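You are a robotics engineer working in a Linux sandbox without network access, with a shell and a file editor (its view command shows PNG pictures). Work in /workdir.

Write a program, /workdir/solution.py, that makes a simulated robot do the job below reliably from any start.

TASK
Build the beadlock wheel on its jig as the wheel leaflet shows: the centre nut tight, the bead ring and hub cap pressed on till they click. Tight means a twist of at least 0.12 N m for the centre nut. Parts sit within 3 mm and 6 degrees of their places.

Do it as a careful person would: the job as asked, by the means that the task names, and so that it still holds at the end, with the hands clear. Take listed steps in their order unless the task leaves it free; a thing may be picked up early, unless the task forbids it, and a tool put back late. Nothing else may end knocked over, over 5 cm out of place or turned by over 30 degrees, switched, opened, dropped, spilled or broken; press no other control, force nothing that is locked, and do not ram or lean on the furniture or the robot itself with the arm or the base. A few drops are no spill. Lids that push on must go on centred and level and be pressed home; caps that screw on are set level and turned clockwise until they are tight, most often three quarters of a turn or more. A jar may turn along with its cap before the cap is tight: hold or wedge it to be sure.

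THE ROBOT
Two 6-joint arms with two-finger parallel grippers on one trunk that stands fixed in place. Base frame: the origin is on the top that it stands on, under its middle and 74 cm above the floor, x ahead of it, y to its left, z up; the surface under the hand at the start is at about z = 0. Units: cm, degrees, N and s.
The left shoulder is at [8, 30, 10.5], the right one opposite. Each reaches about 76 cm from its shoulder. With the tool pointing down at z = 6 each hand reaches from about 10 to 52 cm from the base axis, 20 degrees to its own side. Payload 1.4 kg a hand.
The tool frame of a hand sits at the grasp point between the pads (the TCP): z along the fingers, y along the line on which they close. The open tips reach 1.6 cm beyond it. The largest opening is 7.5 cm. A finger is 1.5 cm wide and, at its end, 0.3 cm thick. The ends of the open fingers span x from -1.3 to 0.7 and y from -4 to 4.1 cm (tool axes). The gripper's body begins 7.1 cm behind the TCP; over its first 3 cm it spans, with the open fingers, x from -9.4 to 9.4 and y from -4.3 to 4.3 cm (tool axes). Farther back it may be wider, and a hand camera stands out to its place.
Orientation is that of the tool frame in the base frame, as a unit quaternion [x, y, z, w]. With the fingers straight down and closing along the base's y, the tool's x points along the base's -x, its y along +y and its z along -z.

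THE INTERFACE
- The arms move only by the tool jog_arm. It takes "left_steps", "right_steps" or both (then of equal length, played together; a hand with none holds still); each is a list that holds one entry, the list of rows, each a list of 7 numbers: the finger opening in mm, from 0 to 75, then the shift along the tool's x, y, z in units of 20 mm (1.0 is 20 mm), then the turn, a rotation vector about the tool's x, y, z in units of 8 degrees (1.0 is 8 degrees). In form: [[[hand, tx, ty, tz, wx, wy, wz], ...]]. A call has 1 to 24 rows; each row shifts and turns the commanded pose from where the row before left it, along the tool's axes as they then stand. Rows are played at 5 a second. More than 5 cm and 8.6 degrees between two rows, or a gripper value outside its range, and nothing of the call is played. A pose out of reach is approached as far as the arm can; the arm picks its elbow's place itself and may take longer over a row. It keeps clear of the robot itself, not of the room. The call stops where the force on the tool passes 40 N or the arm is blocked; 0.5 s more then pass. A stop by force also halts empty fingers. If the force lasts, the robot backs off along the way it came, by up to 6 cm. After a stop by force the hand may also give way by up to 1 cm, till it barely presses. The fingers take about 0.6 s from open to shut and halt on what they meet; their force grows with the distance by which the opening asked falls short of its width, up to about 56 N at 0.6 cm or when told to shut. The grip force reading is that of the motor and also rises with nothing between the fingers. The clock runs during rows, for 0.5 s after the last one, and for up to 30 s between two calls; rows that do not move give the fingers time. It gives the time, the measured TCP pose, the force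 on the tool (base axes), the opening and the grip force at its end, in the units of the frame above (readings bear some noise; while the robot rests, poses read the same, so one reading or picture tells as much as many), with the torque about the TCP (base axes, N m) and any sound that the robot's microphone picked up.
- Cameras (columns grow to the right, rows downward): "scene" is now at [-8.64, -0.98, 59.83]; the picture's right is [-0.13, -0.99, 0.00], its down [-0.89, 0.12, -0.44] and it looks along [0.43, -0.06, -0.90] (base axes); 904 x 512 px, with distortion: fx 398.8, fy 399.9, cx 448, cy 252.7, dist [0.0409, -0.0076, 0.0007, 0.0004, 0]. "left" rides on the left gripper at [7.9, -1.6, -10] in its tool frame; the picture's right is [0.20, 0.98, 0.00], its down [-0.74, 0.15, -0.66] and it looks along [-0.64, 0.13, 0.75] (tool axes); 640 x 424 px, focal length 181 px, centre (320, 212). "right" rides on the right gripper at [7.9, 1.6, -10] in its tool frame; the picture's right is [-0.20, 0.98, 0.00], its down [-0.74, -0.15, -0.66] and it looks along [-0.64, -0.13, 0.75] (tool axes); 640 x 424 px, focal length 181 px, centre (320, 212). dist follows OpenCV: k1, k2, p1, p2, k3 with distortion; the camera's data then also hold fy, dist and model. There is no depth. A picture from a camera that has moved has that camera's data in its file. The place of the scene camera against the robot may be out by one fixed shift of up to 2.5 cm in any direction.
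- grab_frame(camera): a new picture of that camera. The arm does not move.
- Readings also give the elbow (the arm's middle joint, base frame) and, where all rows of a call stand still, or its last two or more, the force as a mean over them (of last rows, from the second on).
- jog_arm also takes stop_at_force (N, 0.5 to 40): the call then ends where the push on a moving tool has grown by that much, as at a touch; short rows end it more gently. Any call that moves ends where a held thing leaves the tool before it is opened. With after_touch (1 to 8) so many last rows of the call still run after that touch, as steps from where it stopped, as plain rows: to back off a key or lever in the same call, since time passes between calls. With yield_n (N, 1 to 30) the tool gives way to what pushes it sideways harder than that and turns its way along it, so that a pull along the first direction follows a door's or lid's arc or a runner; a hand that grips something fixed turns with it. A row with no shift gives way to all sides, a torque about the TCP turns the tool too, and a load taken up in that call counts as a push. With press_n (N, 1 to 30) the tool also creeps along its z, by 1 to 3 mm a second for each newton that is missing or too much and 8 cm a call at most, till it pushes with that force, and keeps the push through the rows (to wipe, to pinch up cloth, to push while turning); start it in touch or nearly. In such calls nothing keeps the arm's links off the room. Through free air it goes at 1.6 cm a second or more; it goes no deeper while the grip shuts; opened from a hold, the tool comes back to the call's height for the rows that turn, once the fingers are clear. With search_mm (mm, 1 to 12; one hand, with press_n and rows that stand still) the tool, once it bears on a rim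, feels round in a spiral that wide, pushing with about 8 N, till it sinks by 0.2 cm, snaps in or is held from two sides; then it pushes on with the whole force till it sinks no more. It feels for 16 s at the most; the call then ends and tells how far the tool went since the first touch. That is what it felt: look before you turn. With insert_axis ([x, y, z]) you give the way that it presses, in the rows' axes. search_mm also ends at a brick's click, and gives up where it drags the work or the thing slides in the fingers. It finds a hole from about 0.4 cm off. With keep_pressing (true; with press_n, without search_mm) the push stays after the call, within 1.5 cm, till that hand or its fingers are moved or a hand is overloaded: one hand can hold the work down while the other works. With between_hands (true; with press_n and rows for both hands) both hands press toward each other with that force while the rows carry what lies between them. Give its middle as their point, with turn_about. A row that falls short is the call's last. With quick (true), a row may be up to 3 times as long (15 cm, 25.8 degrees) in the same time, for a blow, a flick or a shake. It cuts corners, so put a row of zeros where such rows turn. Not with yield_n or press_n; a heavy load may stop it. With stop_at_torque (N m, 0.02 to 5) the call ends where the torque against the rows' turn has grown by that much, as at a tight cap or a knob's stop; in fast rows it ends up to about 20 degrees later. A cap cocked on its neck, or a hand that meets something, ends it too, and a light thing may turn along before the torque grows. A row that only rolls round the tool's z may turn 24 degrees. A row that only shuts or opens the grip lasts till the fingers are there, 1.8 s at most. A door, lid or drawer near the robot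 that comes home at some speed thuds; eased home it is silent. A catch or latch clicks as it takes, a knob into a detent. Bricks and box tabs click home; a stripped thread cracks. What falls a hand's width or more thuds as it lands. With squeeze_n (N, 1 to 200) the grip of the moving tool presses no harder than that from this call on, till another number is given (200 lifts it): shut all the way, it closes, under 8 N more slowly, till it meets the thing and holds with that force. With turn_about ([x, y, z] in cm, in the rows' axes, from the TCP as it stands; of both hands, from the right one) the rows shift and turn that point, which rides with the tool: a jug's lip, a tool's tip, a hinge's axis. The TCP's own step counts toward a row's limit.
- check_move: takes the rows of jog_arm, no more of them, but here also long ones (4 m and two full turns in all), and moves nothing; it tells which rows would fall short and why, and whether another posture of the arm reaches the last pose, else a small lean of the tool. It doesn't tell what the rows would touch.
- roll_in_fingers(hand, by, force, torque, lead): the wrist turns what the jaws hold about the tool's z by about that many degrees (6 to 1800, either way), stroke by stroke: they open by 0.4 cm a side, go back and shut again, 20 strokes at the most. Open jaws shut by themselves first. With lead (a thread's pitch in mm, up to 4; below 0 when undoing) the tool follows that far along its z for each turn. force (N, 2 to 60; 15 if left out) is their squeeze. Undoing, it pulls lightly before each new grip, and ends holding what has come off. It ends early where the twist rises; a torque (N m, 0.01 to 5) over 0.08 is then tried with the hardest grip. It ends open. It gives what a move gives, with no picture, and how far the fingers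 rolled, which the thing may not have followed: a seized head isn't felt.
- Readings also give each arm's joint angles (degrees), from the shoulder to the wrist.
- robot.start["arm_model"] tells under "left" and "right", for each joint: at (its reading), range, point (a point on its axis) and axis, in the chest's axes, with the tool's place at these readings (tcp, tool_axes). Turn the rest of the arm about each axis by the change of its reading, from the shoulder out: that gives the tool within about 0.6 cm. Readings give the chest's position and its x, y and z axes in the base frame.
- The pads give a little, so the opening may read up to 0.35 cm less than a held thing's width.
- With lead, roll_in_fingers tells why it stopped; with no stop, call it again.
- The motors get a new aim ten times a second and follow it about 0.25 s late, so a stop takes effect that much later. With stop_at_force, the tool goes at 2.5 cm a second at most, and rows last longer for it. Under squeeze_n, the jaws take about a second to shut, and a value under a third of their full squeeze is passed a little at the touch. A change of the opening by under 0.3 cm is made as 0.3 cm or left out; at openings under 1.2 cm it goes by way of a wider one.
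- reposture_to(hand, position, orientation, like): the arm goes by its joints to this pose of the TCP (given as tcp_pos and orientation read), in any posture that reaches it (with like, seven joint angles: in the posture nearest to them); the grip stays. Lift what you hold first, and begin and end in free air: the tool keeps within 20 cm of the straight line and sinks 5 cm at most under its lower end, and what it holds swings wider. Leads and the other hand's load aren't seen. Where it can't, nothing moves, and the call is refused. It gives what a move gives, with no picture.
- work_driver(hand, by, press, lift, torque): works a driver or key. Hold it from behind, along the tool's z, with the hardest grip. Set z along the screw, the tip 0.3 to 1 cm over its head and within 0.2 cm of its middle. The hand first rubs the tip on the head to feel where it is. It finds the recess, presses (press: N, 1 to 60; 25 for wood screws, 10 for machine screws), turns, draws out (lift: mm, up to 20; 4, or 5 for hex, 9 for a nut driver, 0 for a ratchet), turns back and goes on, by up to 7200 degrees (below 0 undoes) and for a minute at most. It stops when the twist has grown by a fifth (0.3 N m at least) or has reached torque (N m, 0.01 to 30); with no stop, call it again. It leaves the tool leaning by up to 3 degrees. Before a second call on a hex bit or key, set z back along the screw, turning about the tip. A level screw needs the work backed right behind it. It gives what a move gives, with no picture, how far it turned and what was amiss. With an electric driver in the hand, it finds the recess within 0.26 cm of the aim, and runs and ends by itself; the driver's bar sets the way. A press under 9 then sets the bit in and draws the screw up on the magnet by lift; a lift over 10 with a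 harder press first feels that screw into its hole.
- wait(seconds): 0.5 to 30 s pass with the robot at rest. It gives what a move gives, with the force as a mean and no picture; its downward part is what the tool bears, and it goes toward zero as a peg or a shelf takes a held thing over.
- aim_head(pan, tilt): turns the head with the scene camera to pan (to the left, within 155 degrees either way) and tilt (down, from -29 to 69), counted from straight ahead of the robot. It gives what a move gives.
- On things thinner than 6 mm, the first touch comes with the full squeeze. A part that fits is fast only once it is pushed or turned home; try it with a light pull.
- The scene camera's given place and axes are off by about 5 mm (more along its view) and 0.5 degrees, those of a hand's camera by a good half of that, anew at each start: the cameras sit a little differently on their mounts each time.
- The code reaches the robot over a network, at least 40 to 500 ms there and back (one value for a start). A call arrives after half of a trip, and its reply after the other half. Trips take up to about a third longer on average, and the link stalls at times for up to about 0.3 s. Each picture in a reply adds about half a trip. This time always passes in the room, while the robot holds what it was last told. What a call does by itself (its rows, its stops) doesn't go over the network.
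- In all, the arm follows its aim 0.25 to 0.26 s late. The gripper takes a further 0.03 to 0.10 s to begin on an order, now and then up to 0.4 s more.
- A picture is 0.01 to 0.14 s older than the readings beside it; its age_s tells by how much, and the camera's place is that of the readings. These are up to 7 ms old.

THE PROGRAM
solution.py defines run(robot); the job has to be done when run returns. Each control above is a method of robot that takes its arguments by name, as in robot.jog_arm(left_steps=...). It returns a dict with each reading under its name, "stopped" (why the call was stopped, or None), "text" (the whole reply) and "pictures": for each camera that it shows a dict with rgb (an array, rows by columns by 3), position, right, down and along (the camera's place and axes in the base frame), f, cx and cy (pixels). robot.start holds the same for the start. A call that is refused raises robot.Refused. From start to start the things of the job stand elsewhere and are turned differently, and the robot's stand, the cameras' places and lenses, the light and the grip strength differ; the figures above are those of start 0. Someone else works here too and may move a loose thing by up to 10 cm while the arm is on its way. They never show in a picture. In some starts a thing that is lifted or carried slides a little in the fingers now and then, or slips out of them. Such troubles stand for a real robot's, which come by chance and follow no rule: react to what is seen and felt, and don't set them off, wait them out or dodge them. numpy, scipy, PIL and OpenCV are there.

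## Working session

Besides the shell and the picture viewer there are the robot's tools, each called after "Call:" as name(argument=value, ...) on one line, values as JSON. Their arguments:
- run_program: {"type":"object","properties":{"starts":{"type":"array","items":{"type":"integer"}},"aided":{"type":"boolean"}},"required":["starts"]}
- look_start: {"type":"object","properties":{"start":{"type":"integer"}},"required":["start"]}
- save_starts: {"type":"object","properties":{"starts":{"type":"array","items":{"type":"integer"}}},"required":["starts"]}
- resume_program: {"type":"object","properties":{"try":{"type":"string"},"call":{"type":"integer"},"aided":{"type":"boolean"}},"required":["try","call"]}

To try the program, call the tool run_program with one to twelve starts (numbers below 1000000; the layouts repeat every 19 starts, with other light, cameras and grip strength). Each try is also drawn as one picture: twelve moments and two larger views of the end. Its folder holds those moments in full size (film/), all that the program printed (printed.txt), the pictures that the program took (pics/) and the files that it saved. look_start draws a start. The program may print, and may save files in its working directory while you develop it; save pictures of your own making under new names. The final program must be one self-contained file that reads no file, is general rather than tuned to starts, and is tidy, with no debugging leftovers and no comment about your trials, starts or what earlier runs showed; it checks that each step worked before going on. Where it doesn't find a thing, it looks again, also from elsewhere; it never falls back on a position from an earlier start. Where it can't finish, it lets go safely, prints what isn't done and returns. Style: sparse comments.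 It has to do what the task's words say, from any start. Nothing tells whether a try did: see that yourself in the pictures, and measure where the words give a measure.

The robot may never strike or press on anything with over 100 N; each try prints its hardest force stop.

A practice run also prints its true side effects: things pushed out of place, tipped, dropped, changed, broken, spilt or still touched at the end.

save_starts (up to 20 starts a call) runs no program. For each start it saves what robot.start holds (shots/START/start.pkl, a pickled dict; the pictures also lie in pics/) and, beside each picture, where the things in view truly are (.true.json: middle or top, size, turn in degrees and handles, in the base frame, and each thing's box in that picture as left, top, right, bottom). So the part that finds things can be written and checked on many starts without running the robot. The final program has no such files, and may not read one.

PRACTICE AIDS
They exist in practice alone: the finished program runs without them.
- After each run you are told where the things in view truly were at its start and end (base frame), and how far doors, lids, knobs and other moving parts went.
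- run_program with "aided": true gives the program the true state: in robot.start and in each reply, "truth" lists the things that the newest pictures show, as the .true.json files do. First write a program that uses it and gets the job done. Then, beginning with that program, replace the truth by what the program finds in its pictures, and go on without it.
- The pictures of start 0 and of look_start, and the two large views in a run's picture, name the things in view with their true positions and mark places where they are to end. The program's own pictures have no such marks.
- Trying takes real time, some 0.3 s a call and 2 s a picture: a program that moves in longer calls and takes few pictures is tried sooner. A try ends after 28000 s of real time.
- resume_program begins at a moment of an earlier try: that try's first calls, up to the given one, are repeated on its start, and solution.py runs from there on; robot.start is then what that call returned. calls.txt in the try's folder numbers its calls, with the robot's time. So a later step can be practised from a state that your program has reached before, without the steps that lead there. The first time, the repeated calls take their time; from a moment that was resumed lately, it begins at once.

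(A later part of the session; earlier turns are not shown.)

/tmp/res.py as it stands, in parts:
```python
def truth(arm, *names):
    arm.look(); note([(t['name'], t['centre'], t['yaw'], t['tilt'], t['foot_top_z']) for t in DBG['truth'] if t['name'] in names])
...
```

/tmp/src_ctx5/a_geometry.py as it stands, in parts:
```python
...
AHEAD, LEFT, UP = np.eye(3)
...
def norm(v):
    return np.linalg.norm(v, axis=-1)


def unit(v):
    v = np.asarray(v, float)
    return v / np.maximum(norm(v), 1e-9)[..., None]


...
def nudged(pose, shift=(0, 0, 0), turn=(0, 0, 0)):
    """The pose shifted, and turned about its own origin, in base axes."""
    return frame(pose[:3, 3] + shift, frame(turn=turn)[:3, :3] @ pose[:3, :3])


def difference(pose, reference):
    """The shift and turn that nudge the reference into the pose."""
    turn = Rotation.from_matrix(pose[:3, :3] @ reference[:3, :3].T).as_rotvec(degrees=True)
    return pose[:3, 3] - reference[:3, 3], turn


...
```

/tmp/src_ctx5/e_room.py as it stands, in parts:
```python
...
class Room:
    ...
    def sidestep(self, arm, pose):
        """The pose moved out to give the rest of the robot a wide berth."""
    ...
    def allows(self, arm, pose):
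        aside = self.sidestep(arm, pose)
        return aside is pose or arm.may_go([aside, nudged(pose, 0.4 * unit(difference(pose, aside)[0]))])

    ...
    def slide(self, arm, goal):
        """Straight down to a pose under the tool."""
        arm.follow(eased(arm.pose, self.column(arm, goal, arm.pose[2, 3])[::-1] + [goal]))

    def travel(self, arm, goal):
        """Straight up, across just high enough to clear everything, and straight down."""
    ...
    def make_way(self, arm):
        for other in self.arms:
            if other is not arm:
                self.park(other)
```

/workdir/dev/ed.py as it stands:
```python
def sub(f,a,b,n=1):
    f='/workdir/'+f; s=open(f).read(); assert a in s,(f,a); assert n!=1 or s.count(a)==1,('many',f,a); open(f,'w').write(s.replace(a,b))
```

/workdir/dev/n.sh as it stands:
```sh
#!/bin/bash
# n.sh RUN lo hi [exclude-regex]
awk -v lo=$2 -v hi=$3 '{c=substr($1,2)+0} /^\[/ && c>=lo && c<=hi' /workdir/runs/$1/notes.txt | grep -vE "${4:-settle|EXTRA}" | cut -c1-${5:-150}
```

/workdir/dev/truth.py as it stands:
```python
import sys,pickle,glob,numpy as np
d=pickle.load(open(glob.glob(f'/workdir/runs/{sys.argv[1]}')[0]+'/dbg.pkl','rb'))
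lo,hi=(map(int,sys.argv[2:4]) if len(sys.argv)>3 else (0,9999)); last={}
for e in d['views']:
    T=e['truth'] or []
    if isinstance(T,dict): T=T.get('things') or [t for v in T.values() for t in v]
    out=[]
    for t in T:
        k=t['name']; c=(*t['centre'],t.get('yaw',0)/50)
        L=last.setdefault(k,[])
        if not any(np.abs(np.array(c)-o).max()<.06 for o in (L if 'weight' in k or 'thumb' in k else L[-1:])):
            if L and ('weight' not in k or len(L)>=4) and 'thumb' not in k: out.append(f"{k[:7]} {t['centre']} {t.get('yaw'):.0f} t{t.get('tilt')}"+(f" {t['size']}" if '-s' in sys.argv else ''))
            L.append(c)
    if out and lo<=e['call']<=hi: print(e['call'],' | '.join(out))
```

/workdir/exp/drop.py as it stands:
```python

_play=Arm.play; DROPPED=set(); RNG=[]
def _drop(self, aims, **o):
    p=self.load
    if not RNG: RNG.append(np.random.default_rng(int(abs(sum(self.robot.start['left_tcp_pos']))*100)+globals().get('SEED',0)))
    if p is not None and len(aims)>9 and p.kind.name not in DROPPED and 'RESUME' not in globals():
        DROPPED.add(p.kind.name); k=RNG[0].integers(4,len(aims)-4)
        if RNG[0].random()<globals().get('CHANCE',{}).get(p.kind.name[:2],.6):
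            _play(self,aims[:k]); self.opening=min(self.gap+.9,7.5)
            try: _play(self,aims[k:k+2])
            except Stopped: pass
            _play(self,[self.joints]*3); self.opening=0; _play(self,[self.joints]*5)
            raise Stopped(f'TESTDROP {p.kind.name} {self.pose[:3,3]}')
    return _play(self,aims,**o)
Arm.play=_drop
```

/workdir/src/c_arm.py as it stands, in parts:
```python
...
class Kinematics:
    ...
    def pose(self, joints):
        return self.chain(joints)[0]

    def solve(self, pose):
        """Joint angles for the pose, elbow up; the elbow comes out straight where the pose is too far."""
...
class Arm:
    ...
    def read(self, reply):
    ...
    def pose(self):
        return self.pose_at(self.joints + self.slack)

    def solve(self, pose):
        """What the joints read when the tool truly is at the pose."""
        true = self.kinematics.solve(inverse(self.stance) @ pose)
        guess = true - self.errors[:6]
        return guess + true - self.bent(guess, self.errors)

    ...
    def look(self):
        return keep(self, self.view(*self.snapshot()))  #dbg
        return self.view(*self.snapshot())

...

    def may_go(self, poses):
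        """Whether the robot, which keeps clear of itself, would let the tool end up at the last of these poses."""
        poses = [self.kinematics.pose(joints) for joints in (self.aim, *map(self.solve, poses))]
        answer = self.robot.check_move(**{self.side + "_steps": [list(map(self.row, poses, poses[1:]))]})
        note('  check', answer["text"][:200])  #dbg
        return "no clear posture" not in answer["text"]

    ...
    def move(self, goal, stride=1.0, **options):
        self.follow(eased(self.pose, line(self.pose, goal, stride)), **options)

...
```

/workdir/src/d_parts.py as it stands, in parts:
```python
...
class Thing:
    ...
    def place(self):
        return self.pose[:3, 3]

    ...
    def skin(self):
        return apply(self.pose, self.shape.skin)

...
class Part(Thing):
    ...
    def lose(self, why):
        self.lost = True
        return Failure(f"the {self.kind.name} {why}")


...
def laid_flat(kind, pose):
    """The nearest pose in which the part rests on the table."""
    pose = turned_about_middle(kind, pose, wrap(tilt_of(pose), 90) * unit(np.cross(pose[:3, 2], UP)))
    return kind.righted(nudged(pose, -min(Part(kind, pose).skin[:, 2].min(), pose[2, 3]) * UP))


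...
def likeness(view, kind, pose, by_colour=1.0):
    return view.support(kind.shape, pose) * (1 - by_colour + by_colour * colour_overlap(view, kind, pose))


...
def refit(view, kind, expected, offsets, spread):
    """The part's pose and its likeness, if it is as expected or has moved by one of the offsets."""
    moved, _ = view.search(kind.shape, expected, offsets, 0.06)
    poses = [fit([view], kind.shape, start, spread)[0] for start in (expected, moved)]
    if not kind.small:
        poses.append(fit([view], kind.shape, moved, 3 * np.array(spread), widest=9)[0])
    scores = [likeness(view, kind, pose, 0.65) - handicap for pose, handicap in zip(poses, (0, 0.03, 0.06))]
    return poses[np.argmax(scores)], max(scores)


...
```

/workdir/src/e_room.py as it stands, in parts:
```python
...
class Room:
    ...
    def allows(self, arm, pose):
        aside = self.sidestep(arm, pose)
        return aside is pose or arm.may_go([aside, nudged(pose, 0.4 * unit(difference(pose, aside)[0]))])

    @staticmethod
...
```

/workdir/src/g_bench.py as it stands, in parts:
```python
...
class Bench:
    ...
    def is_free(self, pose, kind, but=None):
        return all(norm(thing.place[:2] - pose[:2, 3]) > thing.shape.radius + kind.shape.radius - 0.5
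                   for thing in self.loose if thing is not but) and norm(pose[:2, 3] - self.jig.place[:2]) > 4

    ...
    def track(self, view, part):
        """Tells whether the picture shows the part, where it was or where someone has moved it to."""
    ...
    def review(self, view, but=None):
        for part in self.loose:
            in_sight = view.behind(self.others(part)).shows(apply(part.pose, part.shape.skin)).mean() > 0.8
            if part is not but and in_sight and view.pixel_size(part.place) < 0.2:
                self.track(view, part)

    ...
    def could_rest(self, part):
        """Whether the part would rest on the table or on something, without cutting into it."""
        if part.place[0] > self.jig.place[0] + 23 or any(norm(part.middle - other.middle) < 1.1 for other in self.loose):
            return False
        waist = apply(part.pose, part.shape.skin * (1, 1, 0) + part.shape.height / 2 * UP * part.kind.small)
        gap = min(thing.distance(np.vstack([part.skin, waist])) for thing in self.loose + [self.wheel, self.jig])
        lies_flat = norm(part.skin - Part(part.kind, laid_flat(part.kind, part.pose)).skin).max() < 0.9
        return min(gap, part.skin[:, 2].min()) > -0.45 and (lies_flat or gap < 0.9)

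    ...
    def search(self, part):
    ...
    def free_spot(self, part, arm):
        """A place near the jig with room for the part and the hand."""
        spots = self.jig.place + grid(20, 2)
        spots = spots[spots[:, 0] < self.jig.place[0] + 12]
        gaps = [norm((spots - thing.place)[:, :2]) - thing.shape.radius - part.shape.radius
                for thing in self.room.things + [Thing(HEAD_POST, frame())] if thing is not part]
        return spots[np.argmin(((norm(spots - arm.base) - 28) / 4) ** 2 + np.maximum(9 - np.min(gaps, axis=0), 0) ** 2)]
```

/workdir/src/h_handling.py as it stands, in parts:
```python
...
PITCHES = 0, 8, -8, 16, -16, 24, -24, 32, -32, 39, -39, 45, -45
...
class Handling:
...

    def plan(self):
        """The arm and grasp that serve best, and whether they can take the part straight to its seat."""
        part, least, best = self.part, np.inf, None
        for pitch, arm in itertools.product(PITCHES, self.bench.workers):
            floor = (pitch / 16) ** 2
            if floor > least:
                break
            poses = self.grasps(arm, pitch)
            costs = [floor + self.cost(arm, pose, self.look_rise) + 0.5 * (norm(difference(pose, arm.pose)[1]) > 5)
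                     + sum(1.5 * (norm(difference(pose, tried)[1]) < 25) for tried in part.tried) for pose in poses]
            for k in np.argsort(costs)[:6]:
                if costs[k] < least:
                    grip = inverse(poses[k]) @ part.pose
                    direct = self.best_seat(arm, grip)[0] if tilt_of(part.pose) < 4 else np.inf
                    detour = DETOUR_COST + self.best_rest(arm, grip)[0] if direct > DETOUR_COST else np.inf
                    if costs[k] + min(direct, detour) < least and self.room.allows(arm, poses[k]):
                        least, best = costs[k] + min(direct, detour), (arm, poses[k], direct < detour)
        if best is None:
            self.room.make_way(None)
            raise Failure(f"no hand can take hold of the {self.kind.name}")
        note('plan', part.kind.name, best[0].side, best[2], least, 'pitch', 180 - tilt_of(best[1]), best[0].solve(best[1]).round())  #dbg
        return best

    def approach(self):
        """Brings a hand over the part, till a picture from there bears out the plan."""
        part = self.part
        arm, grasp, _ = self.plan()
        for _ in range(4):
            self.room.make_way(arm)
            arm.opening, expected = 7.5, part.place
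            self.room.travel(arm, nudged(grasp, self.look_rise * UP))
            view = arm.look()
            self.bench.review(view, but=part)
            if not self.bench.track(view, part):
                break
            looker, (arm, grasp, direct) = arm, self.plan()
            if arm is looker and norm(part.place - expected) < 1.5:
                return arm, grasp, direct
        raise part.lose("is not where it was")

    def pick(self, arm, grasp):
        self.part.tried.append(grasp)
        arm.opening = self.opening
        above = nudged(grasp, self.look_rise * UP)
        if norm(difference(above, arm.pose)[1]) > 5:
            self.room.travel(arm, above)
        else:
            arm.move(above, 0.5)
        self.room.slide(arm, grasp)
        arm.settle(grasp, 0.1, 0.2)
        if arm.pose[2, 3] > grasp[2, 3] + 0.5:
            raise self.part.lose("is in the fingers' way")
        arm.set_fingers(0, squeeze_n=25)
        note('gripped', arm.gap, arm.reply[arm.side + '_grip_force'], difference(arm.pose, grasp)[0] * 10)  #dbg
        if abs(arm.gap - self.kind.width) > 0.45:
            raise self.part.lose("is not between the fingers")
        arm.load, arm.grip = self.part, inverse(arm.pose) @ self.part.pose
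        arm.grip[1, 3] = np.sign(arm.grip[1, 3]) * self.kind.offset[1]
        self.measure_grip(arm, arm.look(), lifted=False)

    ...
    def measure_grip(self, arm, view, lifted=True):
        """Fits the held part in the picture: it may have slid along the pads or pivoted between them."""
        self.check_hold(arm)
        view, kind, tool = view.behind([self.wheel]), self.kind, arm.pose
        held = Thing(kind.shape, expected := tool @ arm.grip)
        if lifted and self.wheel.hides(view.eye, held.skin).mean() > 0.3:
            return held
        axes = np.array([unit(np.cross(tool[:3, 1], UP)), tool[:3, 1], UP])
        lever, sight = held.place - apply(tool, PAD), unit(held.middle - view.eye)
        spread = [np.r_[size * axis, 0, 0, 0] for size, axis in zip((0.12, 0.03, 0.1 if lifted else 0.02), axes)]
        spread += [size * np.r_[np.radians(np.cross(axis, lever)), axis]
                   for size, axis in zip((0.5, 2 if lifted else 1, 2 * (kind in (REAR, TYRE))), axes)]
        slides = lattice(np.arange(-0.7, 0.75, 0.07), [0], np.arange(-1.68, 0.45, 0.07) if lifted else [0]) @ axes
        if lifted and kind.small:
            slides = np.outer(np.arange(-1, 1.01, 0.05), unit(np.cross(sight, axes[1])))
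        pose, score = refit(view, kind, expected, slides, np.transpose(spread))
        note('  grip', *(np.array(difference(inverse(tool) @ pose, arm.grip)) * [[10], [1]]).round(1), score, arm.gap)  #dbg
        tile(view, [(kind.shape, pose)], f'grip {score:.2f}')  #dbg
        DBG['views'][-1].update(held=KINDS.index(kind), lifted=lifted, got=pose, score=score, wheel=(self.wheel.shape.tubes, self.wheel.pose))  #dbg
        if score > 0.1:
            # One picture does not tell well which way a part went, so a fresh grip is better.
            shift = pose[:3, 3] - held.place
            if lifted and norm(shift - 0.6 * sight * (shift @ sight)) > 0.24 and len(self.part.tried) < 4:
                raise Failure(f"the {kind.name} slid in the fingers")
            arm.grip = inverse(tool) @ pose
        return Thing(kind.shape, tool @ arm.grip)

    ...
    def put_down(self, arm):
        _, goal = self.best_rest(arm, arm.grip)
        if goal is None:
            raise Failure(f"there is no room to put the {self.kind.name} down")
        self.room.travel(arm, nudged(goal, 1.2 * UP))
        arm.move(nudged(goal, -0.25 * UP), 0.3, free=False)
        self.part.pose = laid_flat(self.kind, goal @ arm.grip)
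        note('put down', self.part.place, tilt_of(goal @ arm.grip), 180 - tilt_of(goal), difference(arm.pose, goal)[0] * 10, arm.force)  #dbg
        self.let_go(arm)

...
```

View /workdir/v/a.png

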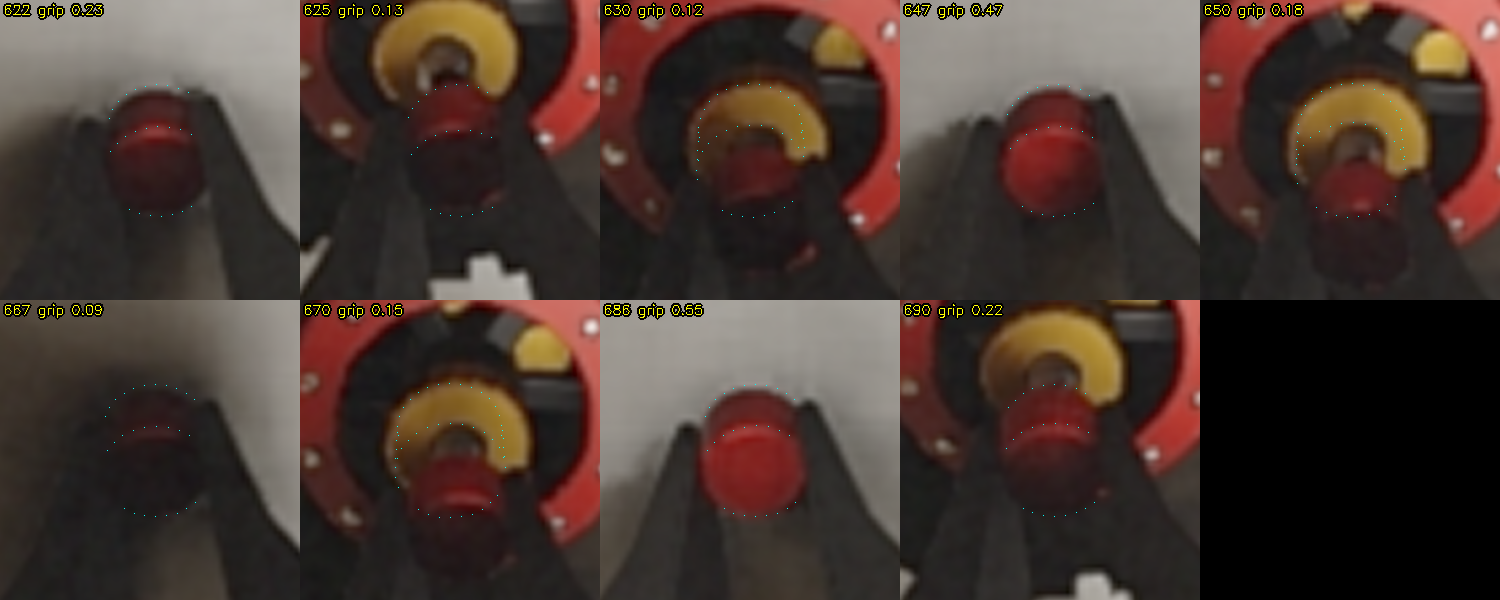

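```bash
cd /workdir/dev; cat > t.py <<'E'
from ed import sub
sub('src/d_parts.py','''    scores = [likeness(view, kind, pose, 0.65) - handicap for pose, handicap in zip(poses, (0, 0.03, 0.06))]
''','''    scores = [likeness(view, kind, pose, 1 if rank else 0.65) - 0.025 * rank for rank, pose in enumerate(poses)]
''')
sub('src/g_bench.py','''        return min(gap, part.skin[:, 2].min()) > -0.45 and (lies_flat or gap < 0.9)''','''        borne = (part.kind.small or self.is_free(part.pose, part.kind)) if lies_flat else gap < 0.9
        return borne and min(gap, part.skin[:, 2].min()) > -0.45''')
sub('src/g_bench.py','''        spots = spots[spots[:, 0] < self.jig.place[0] + 12]
''','''        spots = spots[(spots[:, 0] < self.jig.place[0] + 12) & (norm(spots - arm.base) > 17 + part.shape.radius)]
''')
sub('src/h_handling.py','''laid_flat(self.kind, goal @ arm.grip)''','''laid_flat(self.kind, arm.pose @ arm.grip)''')
sub('src/h_handling.py','''            shift = pose[:3, 3] - held.place
            if lifted and norm(shift - 0.6 * sight * (shift @ sight)) > 0.24 and len(self.part.tried) < 4:''','''            shift = pose[:3, 3] - held.place
            slid = norm(shift - 0.6 * sight * (shift @ sight)) > (0.24 if kind.small else 0.4)
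            if lifted and slid and len(self.part.tried) < 4:''')
sub('src/c_arm.py','''        return "no clear posture" not in answer["text"]''','''        return not re.search(r"no clear posture|short: row 2", answer["text"])''')
sub('src/c_arm.py','''    def may_go(self, poses):
        """Whether the robot, which keeps clear of itself, would let the tool end up at the last of these poses."""
        poses = [self.kinematics.pose(joints) for joints in (self.aim, *map(self.solve, poses))]
''','''    def may_go(self, start, goal):
        """Whether the robot, which keeps clear of itself, would let the tool go from the start to the goal."""
        poses = [self.kinematics.pose(joints) for joints in (self.aim, self.solve(start), self.solve(goal))]
''')
sub('src/e_room.py','''        aside = self.sidestep(arm, pose)
        return aside is pose or arm.may_go([aside, nudged(pose, 0.4 * unit(difference(pose, aside)[0]))])
''','''        if (aside := self.sidestep(arm, pose)) is pose:
            return True
        self.make_way(arm)
        return arm.may_go(aside, nudged(pose, 0.3 * unit(difference(pose, aside)[0])))
''')
sub('src/h_handling.py','''    def plan(self):''','''    def plan(self, arms):''')
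sub('src/h_handling.py','''itertools.product(PITCHES, self.bench.workers):
            floor''','''itertools.product(PITCHES, arms):
            floor''')
sub('src/h_handling.py','''                    if costs[k] + min(direct, detour) < least and self.room.allows(arm, poses[k]):
                        least, best = costs[k] + min(direct, detour), (arm, poses[k], direct < detour)
        if best is None:
            self.room.make_way(None)
''','''                    total = costs[k] + min(direct, detour)
                    if total < least and self.room.allows(arm, poses[k]) and self.room.allows(arm, self.above(poses[k])):
                        least, best = total, (arm, poses[k], direct < detour)
        if best is None:
''')
s=open('/workdir/src/h_handling.py').read()
a=s.index('    def approach('); b=s.index('        self.room.slide(arm, grasp)')
s=s[:a]+'''    def above(self, grasp):
        return nudged(grasp, self.look_rise * UP)

    def approach(self):
        """Brings a hand over the part, till a picture from there bears out the plan."""
        part = self.part
        for _ in range(4):
            arm, grasp, _ = self.plan(self.bench.workers)
            self.room.make_way(arm)
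            arm.opening, expected = min(self.opening + 2.5, 7.5), part.place
            try:
                self.room.travel(arm, self.above(grasp))
            except Stopped:
                part.tried.append(grasp)
                raise
            view = arm.look()
            self.bench.review(view, but=part)
            if not self.bench.track(view, part):
                break
            if norm(part.place - expected) < 1.5:
                return self.plan([arm])
        raise part.lose("is not where it was")

    def pick(self, arm, grasp):
        self.part.tried.append(grasp)
        arm.opening = self.opening
        if norm(difference(grasp, arm.pose)[1]) > 5:
            self.room.travel(arm, self.above(grasp))
        else:
            arm.move(self.above(grasp), 0.5)
'''+s[b:]
s=s.replace("sum(1.5 * (norm(difference(pose, tried)[1]) < 25) for tried in part.tried)","1.5 * sum(norm(difference(pose, tried)[1]) < 25 for tried in part.tried) ** 2")
open('/workdir/src/h_handling.py','w').write(s)
E
python3 t.py; python3 held.py '033_*' | head -8; python3 held.py '029_start11' inner;  cd ..; ./build.sh dev exp/drop.py
```

```text
033_start4 625 hub ca true [-0.2 -0.4  0.1] seen [-0.6 -0.  -0.6] 0.08 
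033_start4 667 hub ca true [ 0.9  2.2 -0.5] seen [-0.3 -0.2  0. ] 0.09 
033_start4 670 hub ca true [-0.2  0.1  0.1] seen [-0.5 -0.1 -0.1] 0.09 
bead r 0 3 [ 0.2 -1.  -0.5 -0.3 -0.2 -0.3 34.5] [1.6 0.3 0.5] 29.0
bead r 1 1 [-0.  -0.1 -1.1  1.1 -0.  -1.9 52.4] [1.1 0.  1.9] 52.0
brass  0 10 [ 1.4  0.   0.  -0.  -0.1  0.  38.2] [1.1 0.2 0.6] 24.0
brass  1 8 [ 0.5  0.1 -0.5 -0.1 -0.   0.4 28.4] [0.8 0.2 0.7] 22.0
centre 0 1 [ 1.9  2.8  0.  -0.1  0.  -0.  19.1] [0.1 0.  0. ] 19.0
029_start11 166 inner  true [ 2.8 -0.7 15.3] seen [ 3.1 -0.1 14.8] 0.16  slid in the fingers
inner  0 2 [ 1.9  0.6 -0.7 -0.6  0.   0.1 32.5] [0.7 0.2 0.1] 30.0
inner  1 2 [ 1.9 -0.4  6.9  1.5  0.1  7.4 26. ] [ 3.1  0.3 14.8] 16.0
1958 solution.py
```

Call:
run_program(starts=[6,12,14,15,16,17], aided=true)

```text
start 6: the program ran to its end; ended at 2153 s after 1078 calls; force stops 0; side effects: gb nut1 was pushed out of place; gb nut2 was pushed out of place; picture: runs/034_start6/film.png
truly, at the start (base frame, cm): rear rim half middle [18.5, 16.5, 3.3], turned 40.0 degrees; brass weight middle [31.4, -1.3, 1.1], turned -33.0 degrees; brass weight middle [19.6, -8.9, 1.1], turned 163.0 degrees; brass weight middle [13.5, -13.0, 1.1], turned -103.0 degrees; brass weight middle [6.1, -15.3, 1.1], turned -5.0 degrees; inner ring middle [37.9, 24.4, 1.3], turned -14.0 degrees; crawler tyre middle [35.9, 12.6, 2.0], turned 91.0 degrees; front rim half middle [41.4, -1.5, 1.0], turned 3.0 degrees; bead ring middle [33.9, -16.1, 0.5], turned -107.0 degrees; centre nut middle [19.5, 8.7, 0.5], turned 55.0 degrees; hub cap middle [14.3, -1.0, 0.6], turned -112.0 degrees; thumb nut middle [37.2, 31.9, 0.6], turned -90.0 degrees; thumb nut middle [37.2, 36.9, 0.6], turned -90.0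 degrees; scrap tray middle [25.2, 32.9, 1.1], turned -90.0 degrees; gearbox cover middle [36.7, 47.4, 1.7], turned -90.0 degrees; gearbox leaflet middle [58.1, 48.4, 13.3], turned -90.0 degrees
truly, at the end (base frame, cm): rear rim half middle [24.2, -1.1, 5.5], turned -3.0 degrees; inner ring middle [24.3, -1.1, 3.8], turned -57.0 degrees; crawler tyre middle [24.3, -1.2, 4.5], turned 102.0 degrees; front rim half middle [24.3, -1.1, 6.1], turned 74.0 degrees; bead ring middle [24.3, -1.1, 7.0], turned -132.0 degrees; centre nut middle [24.2, -1.1, 7.6], turned 179.0 degrees; hub cap middle [19.2, -0.5, 0.6], turned -153.0 degrees; scrap tray middle [25.2, 32.9, 1.1], turned -90.0 degrees; thumb nut middle [30.3, 16.8, 1.8], turned -163.0 degrees; thumb nut middle [30.3, 16.8, 0.6], turned -42.0 degrees; gearbox cover middle [36.7, 47.4, 1.7], turned -90.0 degrees; gearbox leaflet middle [58.1, 48.4, 13.3], turned -90.0 degrees; output gear middle [32.2, 65.4, 0.9], turned -90.0 degrees
Trouble: TESTDROP brass weight [25.8   0.72 13.16].
Trouble: right hand out of reach, approached as far as the arm can.
Trouble: TESTDROP inner ring [25.25 -0.14 13.83].
Trouble: the front rim half does not seem to be in its place.
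Trouble: TESTDROP bead ring [30.04 -6.53 10.76].
Trouble: TESTDROP centre nut [23.29  2.31 11.92].
Trouble: TESTDROP hub cap [17.5   1.03 10.33].
Trouble: the hub cap is not where it was.
Trouble: the hub cap is not where it was.
Trouble: the hub cap is not where it was.
Not done: fit the hub cap, press the hub cap home.
calls 1078 pics 190 cpu 335

start 12: the program ran to its end; ended at 1285 s after 427 calls; force stops 0; side effects: none; picture: runs/034_start12/film.png
truly, at the start (base frame, cm): rear rim half middle [17.2, -18.3, 3.3], turned 27.0 degrees; brass weight middle [18.9, -25.8, 1.1], turned -71.0 degrees; brass weight middle [27.4, -26.7, 1.1], turned 169.0 degrees; brass weight middle [42.0, -3.9, 1.1], turned -126.0 degrees; brass weight middle [47.8, -17.7, 1.1], turned -126.0 degrees; inner ring middle [18.9, 13.0, 1.3], turned 108.0 degrees; crawler tyre middle [39.4, 12.8, 2.0], turned 46.0 degrees; front rim half middle [16.1, 0.2, 1.0], turned 161.0 degrees; bead ring middle [29.9, -20.6, 0.5], turned -155.0 degrees; centre nut middle [26.6, 8.1, 0.5], turned 136.0 degrees; hub cap middle [33.8, -34.0, 0.6], turned -155.0 degrees; thumb nut middle [42.2, 31.9, 0.6], turned -90.0 degrees; thumb nut middle [42.2, 26.9, 0.6], turned -90.0 degrees; scrap tray middle [30.2, 27.9, 1.1], turned -90.0 degrees; gearbox cover middle [41.7, 42.4, 1.7], turned -90.0 degrees; gearbox leaflet middle [63.1, 43.4, 13.3], turned -90.0 degrees
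truly, at the end (base frame, cm): rear rim half middle [29.1, -6.2, 5.5], turned 90.0 degrees; brass weight middle [28.0, -5.2, 4.1], turned -55.0 degrees; brass weight middle [28.1, -7.3, 4.0], turned 167.0 degrees; brass weight middle [30.2, -5.2, 4.1], turned -142.0 degrees; brass weight middle [30.2, -7.3, 4.0], turned 143.0 degrees; inner ring middle [29.1, -6.2, 3.8], turned 64.0 degrees; crawler tyre middle [32.0, -1.3, 5.6], turned 22.0 degrees; front rim half middle [16.1, 0.2, 1.0], turned 161.0 degrees; bead ring middle [29.9, -20.6, 0.5], turned -155.0 degrees; centre nut middle [26.6, 8.1, 0.5], turned 136.0 degrees; hub cap middle [33.8, -34.0, 0.6], turned -155.0 degrees; scrap tray middle [30.2, 27.9, 1.1], turned -90.0 degrees; thumb nut middle [42.2, 31.9, 0.6], turned -90.0 degrees; thumb nut middle [42.2, 26.9, 0.6], turned -90.0 degrees; gearbox cover middle [41.7, 42.4, 1.7], turned -90.0 degrees; output gear middle [37.2, 60.4, 0.9], turned -90.0 degrees
Trouble: TESTDROP rear rim half [ 25.34 -12.5    5.89].
Trouble: TESTDROP tyre [32.58 -1.52 14.99].
Trouble: stopped in row 8 (right hand): the arm was blocked; the commanded pose is now the measured one.
Trouble: stopped in row 11 (right hand): the arm was blocked; the commanded pose is now the measured one.
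Trouble: stopped in row 8 (right hand): the arm was blocked; the commanded pose is now the measured one.
Trouble: stopped in row 10 (right hand): the arm was blocked; the commanded pose is now the measured one.
Trouble: stopped in row 9 (right hand): the arm was blocked; the commanded pose is now the measured one.
Trouble: stopped in row 10 (right hand): the arm was blocked; the commanded pose is now the measured one.
Trouble: stopped in row 10 (right hand): the arm was blocked; the commanded pose is now the measured one.
Trouble: stopped in row 11 (right hand): the arm was blocked; the commanded pose is now the measured one.
Not done: fit the tyre, fit the front rim half, fit the bead ring, press the bead ring home, fit the centre nut, tighten the centre nut, fit the hub cap, press the hub cap home.
calls 427 pics 138 cpu 387

start 14: the program ran to its end; ended at 1101 s after 408 calls; force stops 0; side effects: none; picture: runs/034_start14/film.png
truly, at the start (base frame, cm): rear rim half middle [11.3, 2.1, 3.3], turned -174.0 degrees; brass weight middle [34.8, -17.6, 1.1], turned -71.0 degrees; brass weight middle [31.2, -14.5, 1.1], turned -101.0 degrees; brass weight middle [41.4, -22.9, 1.1], turned -59.0 degrees; brass weight middle [38.9, -15.1, 1.1], turned -173.0 degrees; inner ring middle [24.1, -8.8, 1.3], turned 134.0 degrees; crawler tyre middle [40.3, 19.4, 2.0], turned -80.0 degrees; front rim half middle [37.6, 6.8, 1.0], turned 69.0 degrees; bead ring middle [39.8, -6.3, 0.5], turned 57.0 degrees; centre nut middle [32.6, -6.4, 0.5], turned -13.0 degrees; hub cap middle [34.9, -22.5, 0.6], turned 61.0 degrees; thumb nut middle [42.2, 36.9, 0.6], turned -90.0 degrees; thumb nut middle [42.2, 41.9, 0.6], turned -90.0 degrees; scrap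 tray middle [30.2, 37.9, 1.1], turned -90.0 degrees; gearbox cover middle [41.7, 52.4, 1.7], turned -90.0 degrees; gearbox leaflet middle [63.1, 53.4, 13.3], turned -90.0 degrees
truly, at the end (base frame, cm): rear rim half middle [29.2, 3.9, 5.5], turned 1.0 degrees; brass weight middle [30.2, 2.8, 4.0], turned 41.0 degrees; brass weight middle [28.1, 2.8, 4.0], turned -77.0 degrees; brass weight middle [28.1, 4.9, 4.0], turned 67.0 degrees; brass weight middle [30.2, 4.9, 4.0], turned -146.0 degrees; inner ring middle [29.2, 3.9, 3.8], turned -161.0 degrees; crawler tyre middle [29.3, 3.9, 4.5], turned -93.0 degrees; front rim half middle [29.2, 3.9, 6.1], turned -42.0 degrees; bead ring middle [44.1, -3.4, 0.5], turned 60.0 degrees; centre nut middle [32.6, -6.4, 0.5], turned -13.0 degrees; scrap tray middle [30.2, 37.9, 1.1], turned -90.0 degrees; thumb nut middle [42.2, 36.9, 0.6], turned -90.0 degrees; thumb nut middle [42.2, 41.9, 0.6], turned -90.0 degrees; wheel leaflet middle [62.6, 3.2, 13.3], turned -89.0 degrees; gearbox cover middle [41.7, 52.4, 1.7], turned -90.0 degrees
Trouble: the rear rim half is not where it was.
Trouble: TESTDROP rear rim half [26.45  2.37  5.83].
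Trouble: the rear rim half is not between the fingers.
Trouble: TESTDROP inner ring [29.2   2.38 13.72].
Trouble: TESTDROP tyre [40.84 17.99  7.6 ].
Trouble: the front rim half is in the fingers' way.
Trouble: the front rim half is in the fingers' way.
Trouble: TESTDROP bead ring [32.16  2.45 13.27].
Trouble: a move is out of the right arm's reach.
Trouble: a move is out of the right arm's reach.
Trouble: a move is out of the right arm's reach.
Trouble: a move is out of the right arm's reach.
Trouble: a move is out of the right arm's reach.
Trouble: a move is out of the right arm's reach.
Trouble: a move is out of the right arm's reach.
Trouble: a move is out of the right arm's reach.
Trouble: a move is out of the right arm's reach.
Trouble: a move is out of the right arm's reach.
Trouble: a move is out of the right arm's reach.
Not done: fit the bead ring, press the bead ring home, fit the centre nut, tighten the centre nut, fit the hub cap, press the hub cap home.
calls 408 pics 98 cpu 222

start 15: the program ran to its end; ended at 1643 s after 727 calls; force stops 0; side effects: none; picture: runs/034_start15/film.png
truly, at the start (base frame, cm): rear rim half middle [20.2, -3.9, 3.3], turned -29.0 degrees; brass weight middle [18.7, 2.9, 1.1], turned 109.0 degrees; brass weight middle [39.6, -18.5, 1.1], turned 157.0 degrees; brass weight middle [21.5, 7.5, 1.1], turned -178.0 degrees; brass weight middle [29.6, -18.4, 1.1], turned -3.0 degrees; inner ring middle [38.8, -5.4, 1.3], turned 171.0 degrees; crawler tyre middle [39.9, 22.1, 2.0], turned 91.0 degrees; front rim half middle [42.4, 10.6, 1.0], turned 85.0 degrees; bead ring middle [47.2, -9.4, 0.5], turned -3.0 degrees; centre nut middle [32.8, -4.8, 0.5], turned 152.0 degrees; hub cap middle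 [40.0, 0.1, 0.6], turned 90.0 degrees; thumb nut middle [42.2, 36.9, 0.6], turned -90.0 degrees; scrap tray middle [30.2, 37.9, 1.1], turned -90.0 degrees; thumb nut middle [42.2, 41.9, 0.6], turned -90.0 degrees; gearbox cover middle [41.7, 52.4, 1.7], turned -90.0 degrees; gearbox leaflet middle [63.1, 53.4, 13.3], turned -90.0 degrees
truly, at the end (base frame, cm): rear rim half middle [29.2, 3.9, 5.5], turned -2.0 degrees; brass weight middle [30.3, 4.9, 4.0], turned 154.0 degrees; inner ring middle [29.2, 3.9, 3.8], turned 125.0 degrees; crawler tyre middle [29.2, 3.9, 4.5], turned 79.0 degrees; front rim half middle [29.2, 3.8, 6.1], turned -150.0 degrees; bead ring middle [29.1, 3.9, 7.3], turned -101.0 degrees; centre nut middle [32.8, -4.8, 0.5], turned 152.0 degrees; hub cap middle [43.1, -1.4, 0.6], turned 75.0 degrees; scrap tray middle [30.2, 37.9, 1.1], turned -90.0 degrees; thumb nut middle [42.2, 36.9, 0.6], turned -90.0 degrees; gearbox cover middle [41.7, 52.4, 1.7], turned -90.0 degrees
Trouble: TESTDROP rear rim half [28.06  0.98  6.74].
Trouble: the rear rim half is not between the fingers.
Trouble: the rear rim half is not between the fingers.
Trouble: TESTDROP tyre [30.57  7.49 10.58].
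Trouble: TESTDROP front rim half [38.14  7.5  10.81].
Trouble: TESTDROP bead ring [31.77  3.01 13.02].
Trouble: the bead ring is not between the fingers.
Trouble: the bead ring is not between the fingers.
Trouble: the bead ring is not between the fingers.
Trouble: a move is out of the right arm's reach.
Trouble: the bead ring did not click.
Trouble: the bead ring did not click.
Trouble: the bead ring did not click.
Trouble: the bead ring is not between the fingers.
Not done: fit the bead ring, press the bead ring home, fit the centre nut, tighten the centre nut, fit the hub cap, press the hub cap home.
calls 727 pics 141 cpu 380

start 16: the program ran to its end; ended at 1366 s after 512 calls; force stops 0; side effects: none; picture: runs/034_start16/film.png
truly, at the start (base frame, cm): rear rim half middle [27.4, 16.2, 3.3], turned -40.0 degrees; brass weight middle [35.4, -4.1, 1.1], turned -40.0 degrees; brass weight middle [30.9, -3.2, 1.1], turned 119.0 degrees; brass weight middle [44.8, -5.2, 1.1], turned -3.0 degrees; brass weight middle [16.3, 7.9, 1.1], turned -1.0 degrees; inner ring middle [14.5, 22.8, 1.3], turned -150.0 degrees; crawler tyre middle [40.4, 17.6, 2.0], turned -179.0 degrees; front rim half middle [10.1, 1.4, 1.0], turned -138.0 degrees; bead ring middle [24.0, -7.6, 0.5], turned 69.0 degrees; centre nut middle [28.5, -14.5, 0.5], turned -74.0 degrees; hub cap middle [11.1, 14.8, 0.6], turned 89.0 degrees; thumb nut middle [37.2, 36.9, 0.6], turned -90.0 degrees; thumb nut middle [37.2, 41.9, 0.6], turned -90.0 degrees; scrap tray middle [25.2, 37.9, 1.1], turned -90.0 degrees; gearbox cover middle [36.7, 52.4, 1.7], turned -90.0 degrees; gearbox leaflet middle [58.1, 53.4, 13.3], turned -90.0 degrees
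truly, at the end (base frame, cm): rear rim half middle [24.8, 9.7, 4.3], turned 31.0 degrees; brass weight middle [24.5, 7.7, 3.5], turned -14.0 degrees; brass weight middle [25.1, 10.4, 2.3], turned 151.0 degrees; brass weight middle [23.4, 9.3, 2.8], turned 136.0 degrees; brass weight middle [26.3, 8.8, 3.0], turned 64.0 degrees; inner ring middle [24.8, 9.0, 2.9], turned -36.0 degrees; crawler tyre middle [24.8, 9.2, 3.7], turned -174.0 degrees; front rim half middle [31.8, 21.9, 1.0], turned -75.0 degrees; bead ring middle [24.0, -7.6, 0.5], turned 69.0 degrees; centre nut middle [28.5, -14.5, 0.5], turned -74.0 degrees; hub cap middle [11.1, 14.8, 0.6], turned 89.0 degrees; scrap tray middle [25.2, 37.9, 1.1], turned -90.0 degrees; thumb nut middle [37.2, 36.9, 0.6], turned -90.0 degrees; thumb nut middle [37.2, 41.9, 0.6], turned -90.0 degrees; gearbox cover middle [36.7, 52.4, 1.7], turned -90.0 degrees; gearbox leaflet middle [58.1, 53.4, 13.3], turned -90.0 degrees
Trouble: TESTDROP rear rim half [26.69  8.89  6.12].
Trouble: TESTDROP brass weight [29.39  1.99  9.82].
Trouble: TESTDROP inner ring [24.98  3.8   9.32].
Trouble: TESTDROP tyre [26.68  7.19 10.33].
Trouble: TESTDROP front rim half [24.37  3.67 13.2 ].
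Trouble: the front rim half was not found.
Trouble: the front rim half is in the fingers' way.
Trouble: left hand out of reach, approached as far as the arm can.
Not done: fit the front rim half, fit the bead ring, press the bead ring home, fit the centre nut, tighten the centre nut, fit the hub cap, press the hub cap home.
calls 512 pics 132 cpu 368

start 17: the program ran to its end; ended at 1609 s after 731 calls; force stops 1, the hardest at 40 N; side effects: none; picture: runs/034_start17/film.png
truly, at the start (base frame, cm): rear rim half middle [46.7, -3.4, 3.3], turned -170.0 degrees; brass weight middle [29.8, -16.8, 1.1], turned -34.0 degrees; brass weight middle [22.9, -19.9, 1.1], turned -78.0 degrees; brass weight middle [25.9, 12.8, 1.1], turned 136.0 degrees; brass weight middle [19.1, 5.6, 1.1], turned 121.0 degrees; inner ring middle [30.7, 19.3, 1.3], turned 139.0 degrees; crawler tyre middle [43.6, 17.2, 2.0], turned -101.0 degrees; front rim half middle [27.5, -8.8, 1.0], turned -121.0 degrees; bead ring middle [11.3, 8.3, 0.5], turned -96.0 degrees; centre nut middle [41.7, 6.8, 0.5], turned 156.0 degrees; hub cap middle [16.5, -1.7, 0.6], turned -137.0 degrees; thumb nut middle [42.2, 36.9, 0.6], turned -90.0 degrees; thumb nut middle [42.2, 41.9, 0.6], turned -90.0 degrees; scrap tray middle [30.2, 37.9, 1.1], turned -90.0 degrees; gearbox cover middle [41.7, 52.4, 1.7], turned -90.0 degrees; gearbox leaflet middle [63.1, 53.4, 13.3], turned -90.0 degrees
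truly, at the end (base frame, cm): rear rim half middle [21.3, 1.2, 1.6], turned 51.0 degrees; brass weight middle [16.0, 1.7, 0.6], turned 145.0 degrees; inner ring middle [22.6, -2.9, 2.9], turned 161.0 degrees; crawler tyre middle [22.8, -3.5, 4.1], turned 1.0 degrees; front rim half middle [23.0, -4.2, 5.5], turned 10.0 degrees; bead ring middle [23.2, -4.5, 6.3], turned -27.0 degrees; centre nut middle [30.2, 3.4, 2.9], turned 78.0 degrees; hub cap middle [16.5, -1.7, 0.6], turned -137.0 degrees; scrap tray middle [30.2, 37.9, 1.1], turned -90.0 degrees; thumb nut middle [42.2, 36.9, 0.6], turned -90.0 degrees; thumb nut middle [42.2, 41.9, 0.6], turned -90.0 degrees; gearbox cover middle [41.7, 52.4, 1.7], turned -90.0 degrees
Trouble: TESTDROP rear rim half [34.72  1.69  5.92].
Trouble: TESTDROP tyre [32.83  9.79 15.38].
Trouble: the tyre is in the fingers' way.
Trouble: stopped in row 3 (left hand): the held thing left the tool; the commanded pose is now the measured one.
Trouble: TESTDROP front rim half [27.91  4.19 12.46].
Trouble: a move is out of the left arm's reach.
Trouble: the centre nut would not go into its place.
Trouble: stopped in row 13 (left hand): the force on the tool passed its limit at 40 N (the readings are from after the stop); the commanded pose is now the measured one.
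Trouble: the centre nut does not seem to be in its place.
Trouble: the centre nut is not where it was.
Trouble: the centre nut was not found.
Not done: fit the centre nut, tighten the centre nut, fit the hub cap, press the hub cap home.
calls 731 pics 179 cpu 304
```

```bash
cd /workdir/dev; cat > r.sh <<'E'
#!/bin/bash
# r.sh RUN lo hi [include-regex]: notes merged with truth changes
( ./n.sh $1 $2 $3 'settle|EXTRA|check' ${W:-125} | grep -E "${4:-TROUBLE|located|gripped|put down|seated|STOP|plan}"; python3 truth.py $1 $2 $3 | grep -v "wheel l" | sed -E 's/^([0-9]+) /[\1]      T /' | cut -c1-${W:-125} ) | sort -s -t'[' -k2,2n | sed -E 's/ +/ /g'
E
chmod +x r.sh; ./r.sh 034_start17 225 620
```

```text
[229] T rear ri [29.1, 3.9, 5.5] 180 t0 | brass w [28.0, 4.9, 4.0] 115 t0 | brass w [30.2, 2.8, 4.0] 129 t0 | inner r [2
[235] located tyre [33. 7.57 4.66] 33.21 0.23 False True
[235] plan tyre left False 12.90 pitch 30.73 [30. 32. 77. 72. 59. 4.]
[237] plan tyre left False 12.39 pitch 30.72 [30. 32. 78. 72. 59. 4.]
[243] TROUBLE the tyre is in the fingers' way
[252] T rear ri [29.2, 3.9, 5.5] -180 t0 | crawler [34.4, 7.6, 4.8] -91 t35
[258] located tyre [33.01 7.83 4.77] 35.14 0.25 False True
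[258] plan tyre left False 13.14 pitch 28.78 [18. 33. 87. 71. 64. 20.]
[260] plan tyre left False 12.64 pitch 28.78 [18. 32. 87. 71. 64. 20.]
[264] gripped 3.46 24.50 [ 0.01 -0.21 1.51]
[267] STOP stopped in row 3 (left hand): the held thing left the tool; the commanded pose is now the measured one [32.39 24.9
[267] TROUBLE stopped in row 3 (left hand): the held thing left the tool; the commanded pose is now the measured one
[277] T crawler [36.2, 21.5, 2.0] -66 t0
[283] located tyre [34.87 21.84 2. ] 0.00 0.38 False True
[283] plan tyre left True 0.87 pitch 0.00 [ 16. 22. 97. 59. 90. -45.]
[286] plan tyre left True 0.37 pitch 0.00 [ 16. 22. 97. 59. 90. -45.]
[290] gripped 3.46 24.40 [-0.31 -0.67 0.21]
[295] T crawler [29.4, 3.8, 7.5] -35 t1
[304] seated tyre [-1.1 0.3 1. ] [0. 1.3 0. ] 0.32 0.32
[304] plan front rim half left True 0.78 pitch 0.00 [60. 50. 53. 73. 89. 27.]
[304] T rear ri [29.2, 3.9, 5.5] 180 t0 | inner r [29.2, 3.8, 3.8] 126 t0 | crawler [29.3, 3.9, 4.5] -35 t0
[306] plan front rim half left True 0.78 pitch 0.00 [60. 50. 54. 73. 89. 27.]
[310] gripped 1.79 23.10 [0.18 0.46 1.28]
[311] T front r [27.6, -8.7, 1.0] -123 t0
[315] TROUBLE TESTDROP front rim half [27.91 4.19 12.46]
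[325] T front r [29.2, 3.8, 7.1] -92 t4
[331] located front rim half [28. 4.07 7.4 ] 7.00 0.20 False True
[331] plan front rim half left False 13.36 pitch 7.00 [ 50. 19. 89. 63. 87. -15.]
[333] plan front rim half left False 12.78 pitch 7.00 [ 50. 18. 89. 63. 87. -15.]
[337] gripped 1.92 23.20 [ 0.26 -0.15 0.05]
[338] T inner r [29.2, 3.9, 3.8] 126 t0 | front r [29.2, 3.9, 7.1] -92 t4
[340] put down [31.81 22.23 0. ] 1.22 0.00 [-1.34 1.08 1.97] [-0.6 0.9 2.8]
[345] plan front rim half left True 0.81 pitch 0.00 [ 15. 14. 112. 52. 90. 13.]
[347] plan front rim half left True 0.28 pitch 0.00 [ 15. 13. 112. 52. 90. 13.]
[347] T front r [33.1, 22.0, 1.0] -51 t0
[351] gripped 1.79 24.90 [ 0.93 -0.57 1.38]
[352] T front r [33.1, 22.0, 1.0] -46 t0
[355] T front r [29.3, 3.9, 10.2] -24 t3
[366] seated front rim half [ 0.3 -0.3 0.5] [ 0.3 -0.4 0. ] 0.23 0.23
[366] T front r [29.2, 3.9, 6.1] -25 t0
[370] plan bead ring left True 2.37 pitch 8.00 [ 66. 5. 125. 52. 84. 46.]
[376] plan bead ring left True 1.85 pitch 8.00 [ 66. 5. 125. 52. 84. 46.]
[380] gripped 5.70 23.10 [-0.21 0.57 0.96]
[384] T bead ri [29.4, 3.9, 8.1] -65 t1
[394] seated bead ring [-0.9 0.4 1.1] [ 0.4 -0.3 -0. ] 0.52 0.45
[394] T bead ri [29.3, 3.9, 7.1] -65 t0
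[407] plan centre nut left True 0.38 pitch 0.00 [ 35. 45. 65. 67. 90. -13.]
[409] plan centre nut left True 0.38 pitch 0.00 [ 35. 45. 65. 67. 90. -13.]
[409] T rear ri [29.2, 3.9, 5.5] -180 t0 | bead ri [29.2, 3.9, 7.0] -65 t0
[413] gripped 2.11 23.20 [ 0.97 -0.9 2.81]
[414] T centre [41.7, 6.7, 0.5] 156 t0
[417] T centre [29.1, 4.0, 9.8] 157 t0
[422] T centre [29.4, 3.8, 9.6] 157 t3
[431] T brass w [30.3, 4.9, 4.0] -3 t0 | inner r [29.3, 3.9, 3.8] 126 t0 | crawler [29.4, 3.9, 4.5] -35 t0 | front r [29
[443] T crawler [29.3, 3.9, 4.5] -35 t0 | centre [29.3, 3.9, 9.1] 158 t0
[447] TROUBLE a move is out of the left arm's reach
[447] T centre [29.7, 3.5, 9.3] 158 t1
[451] put down [31.92 20.21 0. ] 0.15 8.00 [-0.28 0.88 3.02] [0.3 0.2 5.9]
[456] plan centre nut left True 0.77 pitch 8.00 [ 21. 24. 102. 59. 90. 0.]
[458] plan centre nut left True 0.76 pitch 8.00 [ 21. 24. 102. 60. 90. 0.]
[458] T centre [33.7, 19.9, 0.5] -176 t0
[462] gripped 2.11 23.70 [-0.09 0.01 0.9 ]
[466] T centre [29.4, 3.9, 9.8] -142 t0
[468] T centre [29.4, 3.8, 9.6] -142 t3
[477] T rear ri [29.2, 3.9, 5.5] 179 t0 | brass w [28.2, 4.9, 4.0] 115 t0
[479] T centre [29.2, 4.0, 9.3] -141 t3
[487] T brass w [28.2, 2.9, 4.0] -6 t0 | brass w [30.3, 5.0, 4.0] -3 t0 | brass w [28.1, 5.0, 4.0] 115 t0 | brass w [30.
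[492] T centre [29.6, 4.1, 9.3] -140 t2
[502] TROUBLE the centre nut would not go into its place
[507] put down [32.01 20.17 0. ] 1.50 16.00 [0.68 0.56 0.71] [ 1. -1. 3.]
[512] plan centre nut left True 0.83 pitch 0.00 [ 17. 15. 112. 50. 90. 26.]
[514] plan centre nut left True 0.33 pitch 0.00 [ 17. 16. 111. 50. 90. 26.]
[514] T rear ri [31.4, 9.9, 4.0] 173 t14 | brass w [30.2, 8.7, 2.7] -12 t14 | brass w [32.6, 10.5, 2.3] -11 t14 | brass 
[518] gripped 1.98 24.10 [ 0.29 -0.53 0.69]
[521] T rear ri [28.0, 3.6, 6.4] 160 t64 | brass w [27.6, 4.5, 4.5] -22 t71 | brass w [29.6, 4.9, 6.8] -22 t68 | brass w
[523] T rear ri [27.8, 3.7, 6.4] 160 t64 | brass w [27.5, 4.6, 4.4] -22 t71 | brass w [29.3, 5.0, 6.8] -22 t69 | brass w
[528] T rear ri [27.1, 3.9, 6.3] 156 t64 | brass w [27.1, 4.8, 4.3] -26 t71 | brass w [28.6, 5.2, 6.9] -27 t71 | brass w
[533] T rear ri [27.5, 3.6, 6.3] 161 t63 | brass w [27.1, 4.5, 4.5] -21 t71 | brass w [29.0, 4.9, 6.7] -22 t75 | brass w
[540] STOP stopped in row 13 (left hand): the force on the tool passed its limit at 40 N (the readings are from after the sto
[540] TROUBLE stopped in row 13 (left hand): the force on the tool passed its limit at 40 N (the readings are from after the 
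[544] put down [31.99 19.71 0. ] 3.38 8.00 [ 0.38 -3.85 1.82] [ 0.7 -0.2 3.6]
[549] plan centre nut left True 1.00 pitch 0.00 [ 15. 13. 115. 49. 90. 53.]
[551] plan centre nut left True 0.50 pitch 0.00 [ 15. 13. 115. 50. 90. 53.]
[551] T rear ri [21.6, 1.2, 1.6] 56 t113 | brass w [21.9, 1.7, 0.6] 40 t90 | brass w [20.7, -2.0, 0.6] -38 t90 | brass w
[556] gripped 2.05 24.00 [-0.19 -0.82 0.41]
[557] T centre [33.5, 19.3, 0.5] 161 t0
[561] T centre [29.2, 4.0, 9.8] 89 t2
[564] T centre [29.2, 3.9, 9.7] 89 t2
[574] seated centre nut [ 0.7 -0.4 0.1] [ 0.2 0.2 -0. ] -0.02 -0.01
[574] TROUBLE the centre nut does not seem to be in its place
[574] T centre [30.2, 3.4, 2.9] 78 t27
[582] located centre nut [14.59 1.74 0.32] 87.60 0.14 False False
[593] located centre nut [28.65 1.17 6.75] 11.44 0.09 False True
[603] located centre nut [27.95 4.12 8.3 ] 0.00 0.00 False True
[613] located centre nut [28.71 4.24 7.96] 10.05 0.07 False True
```

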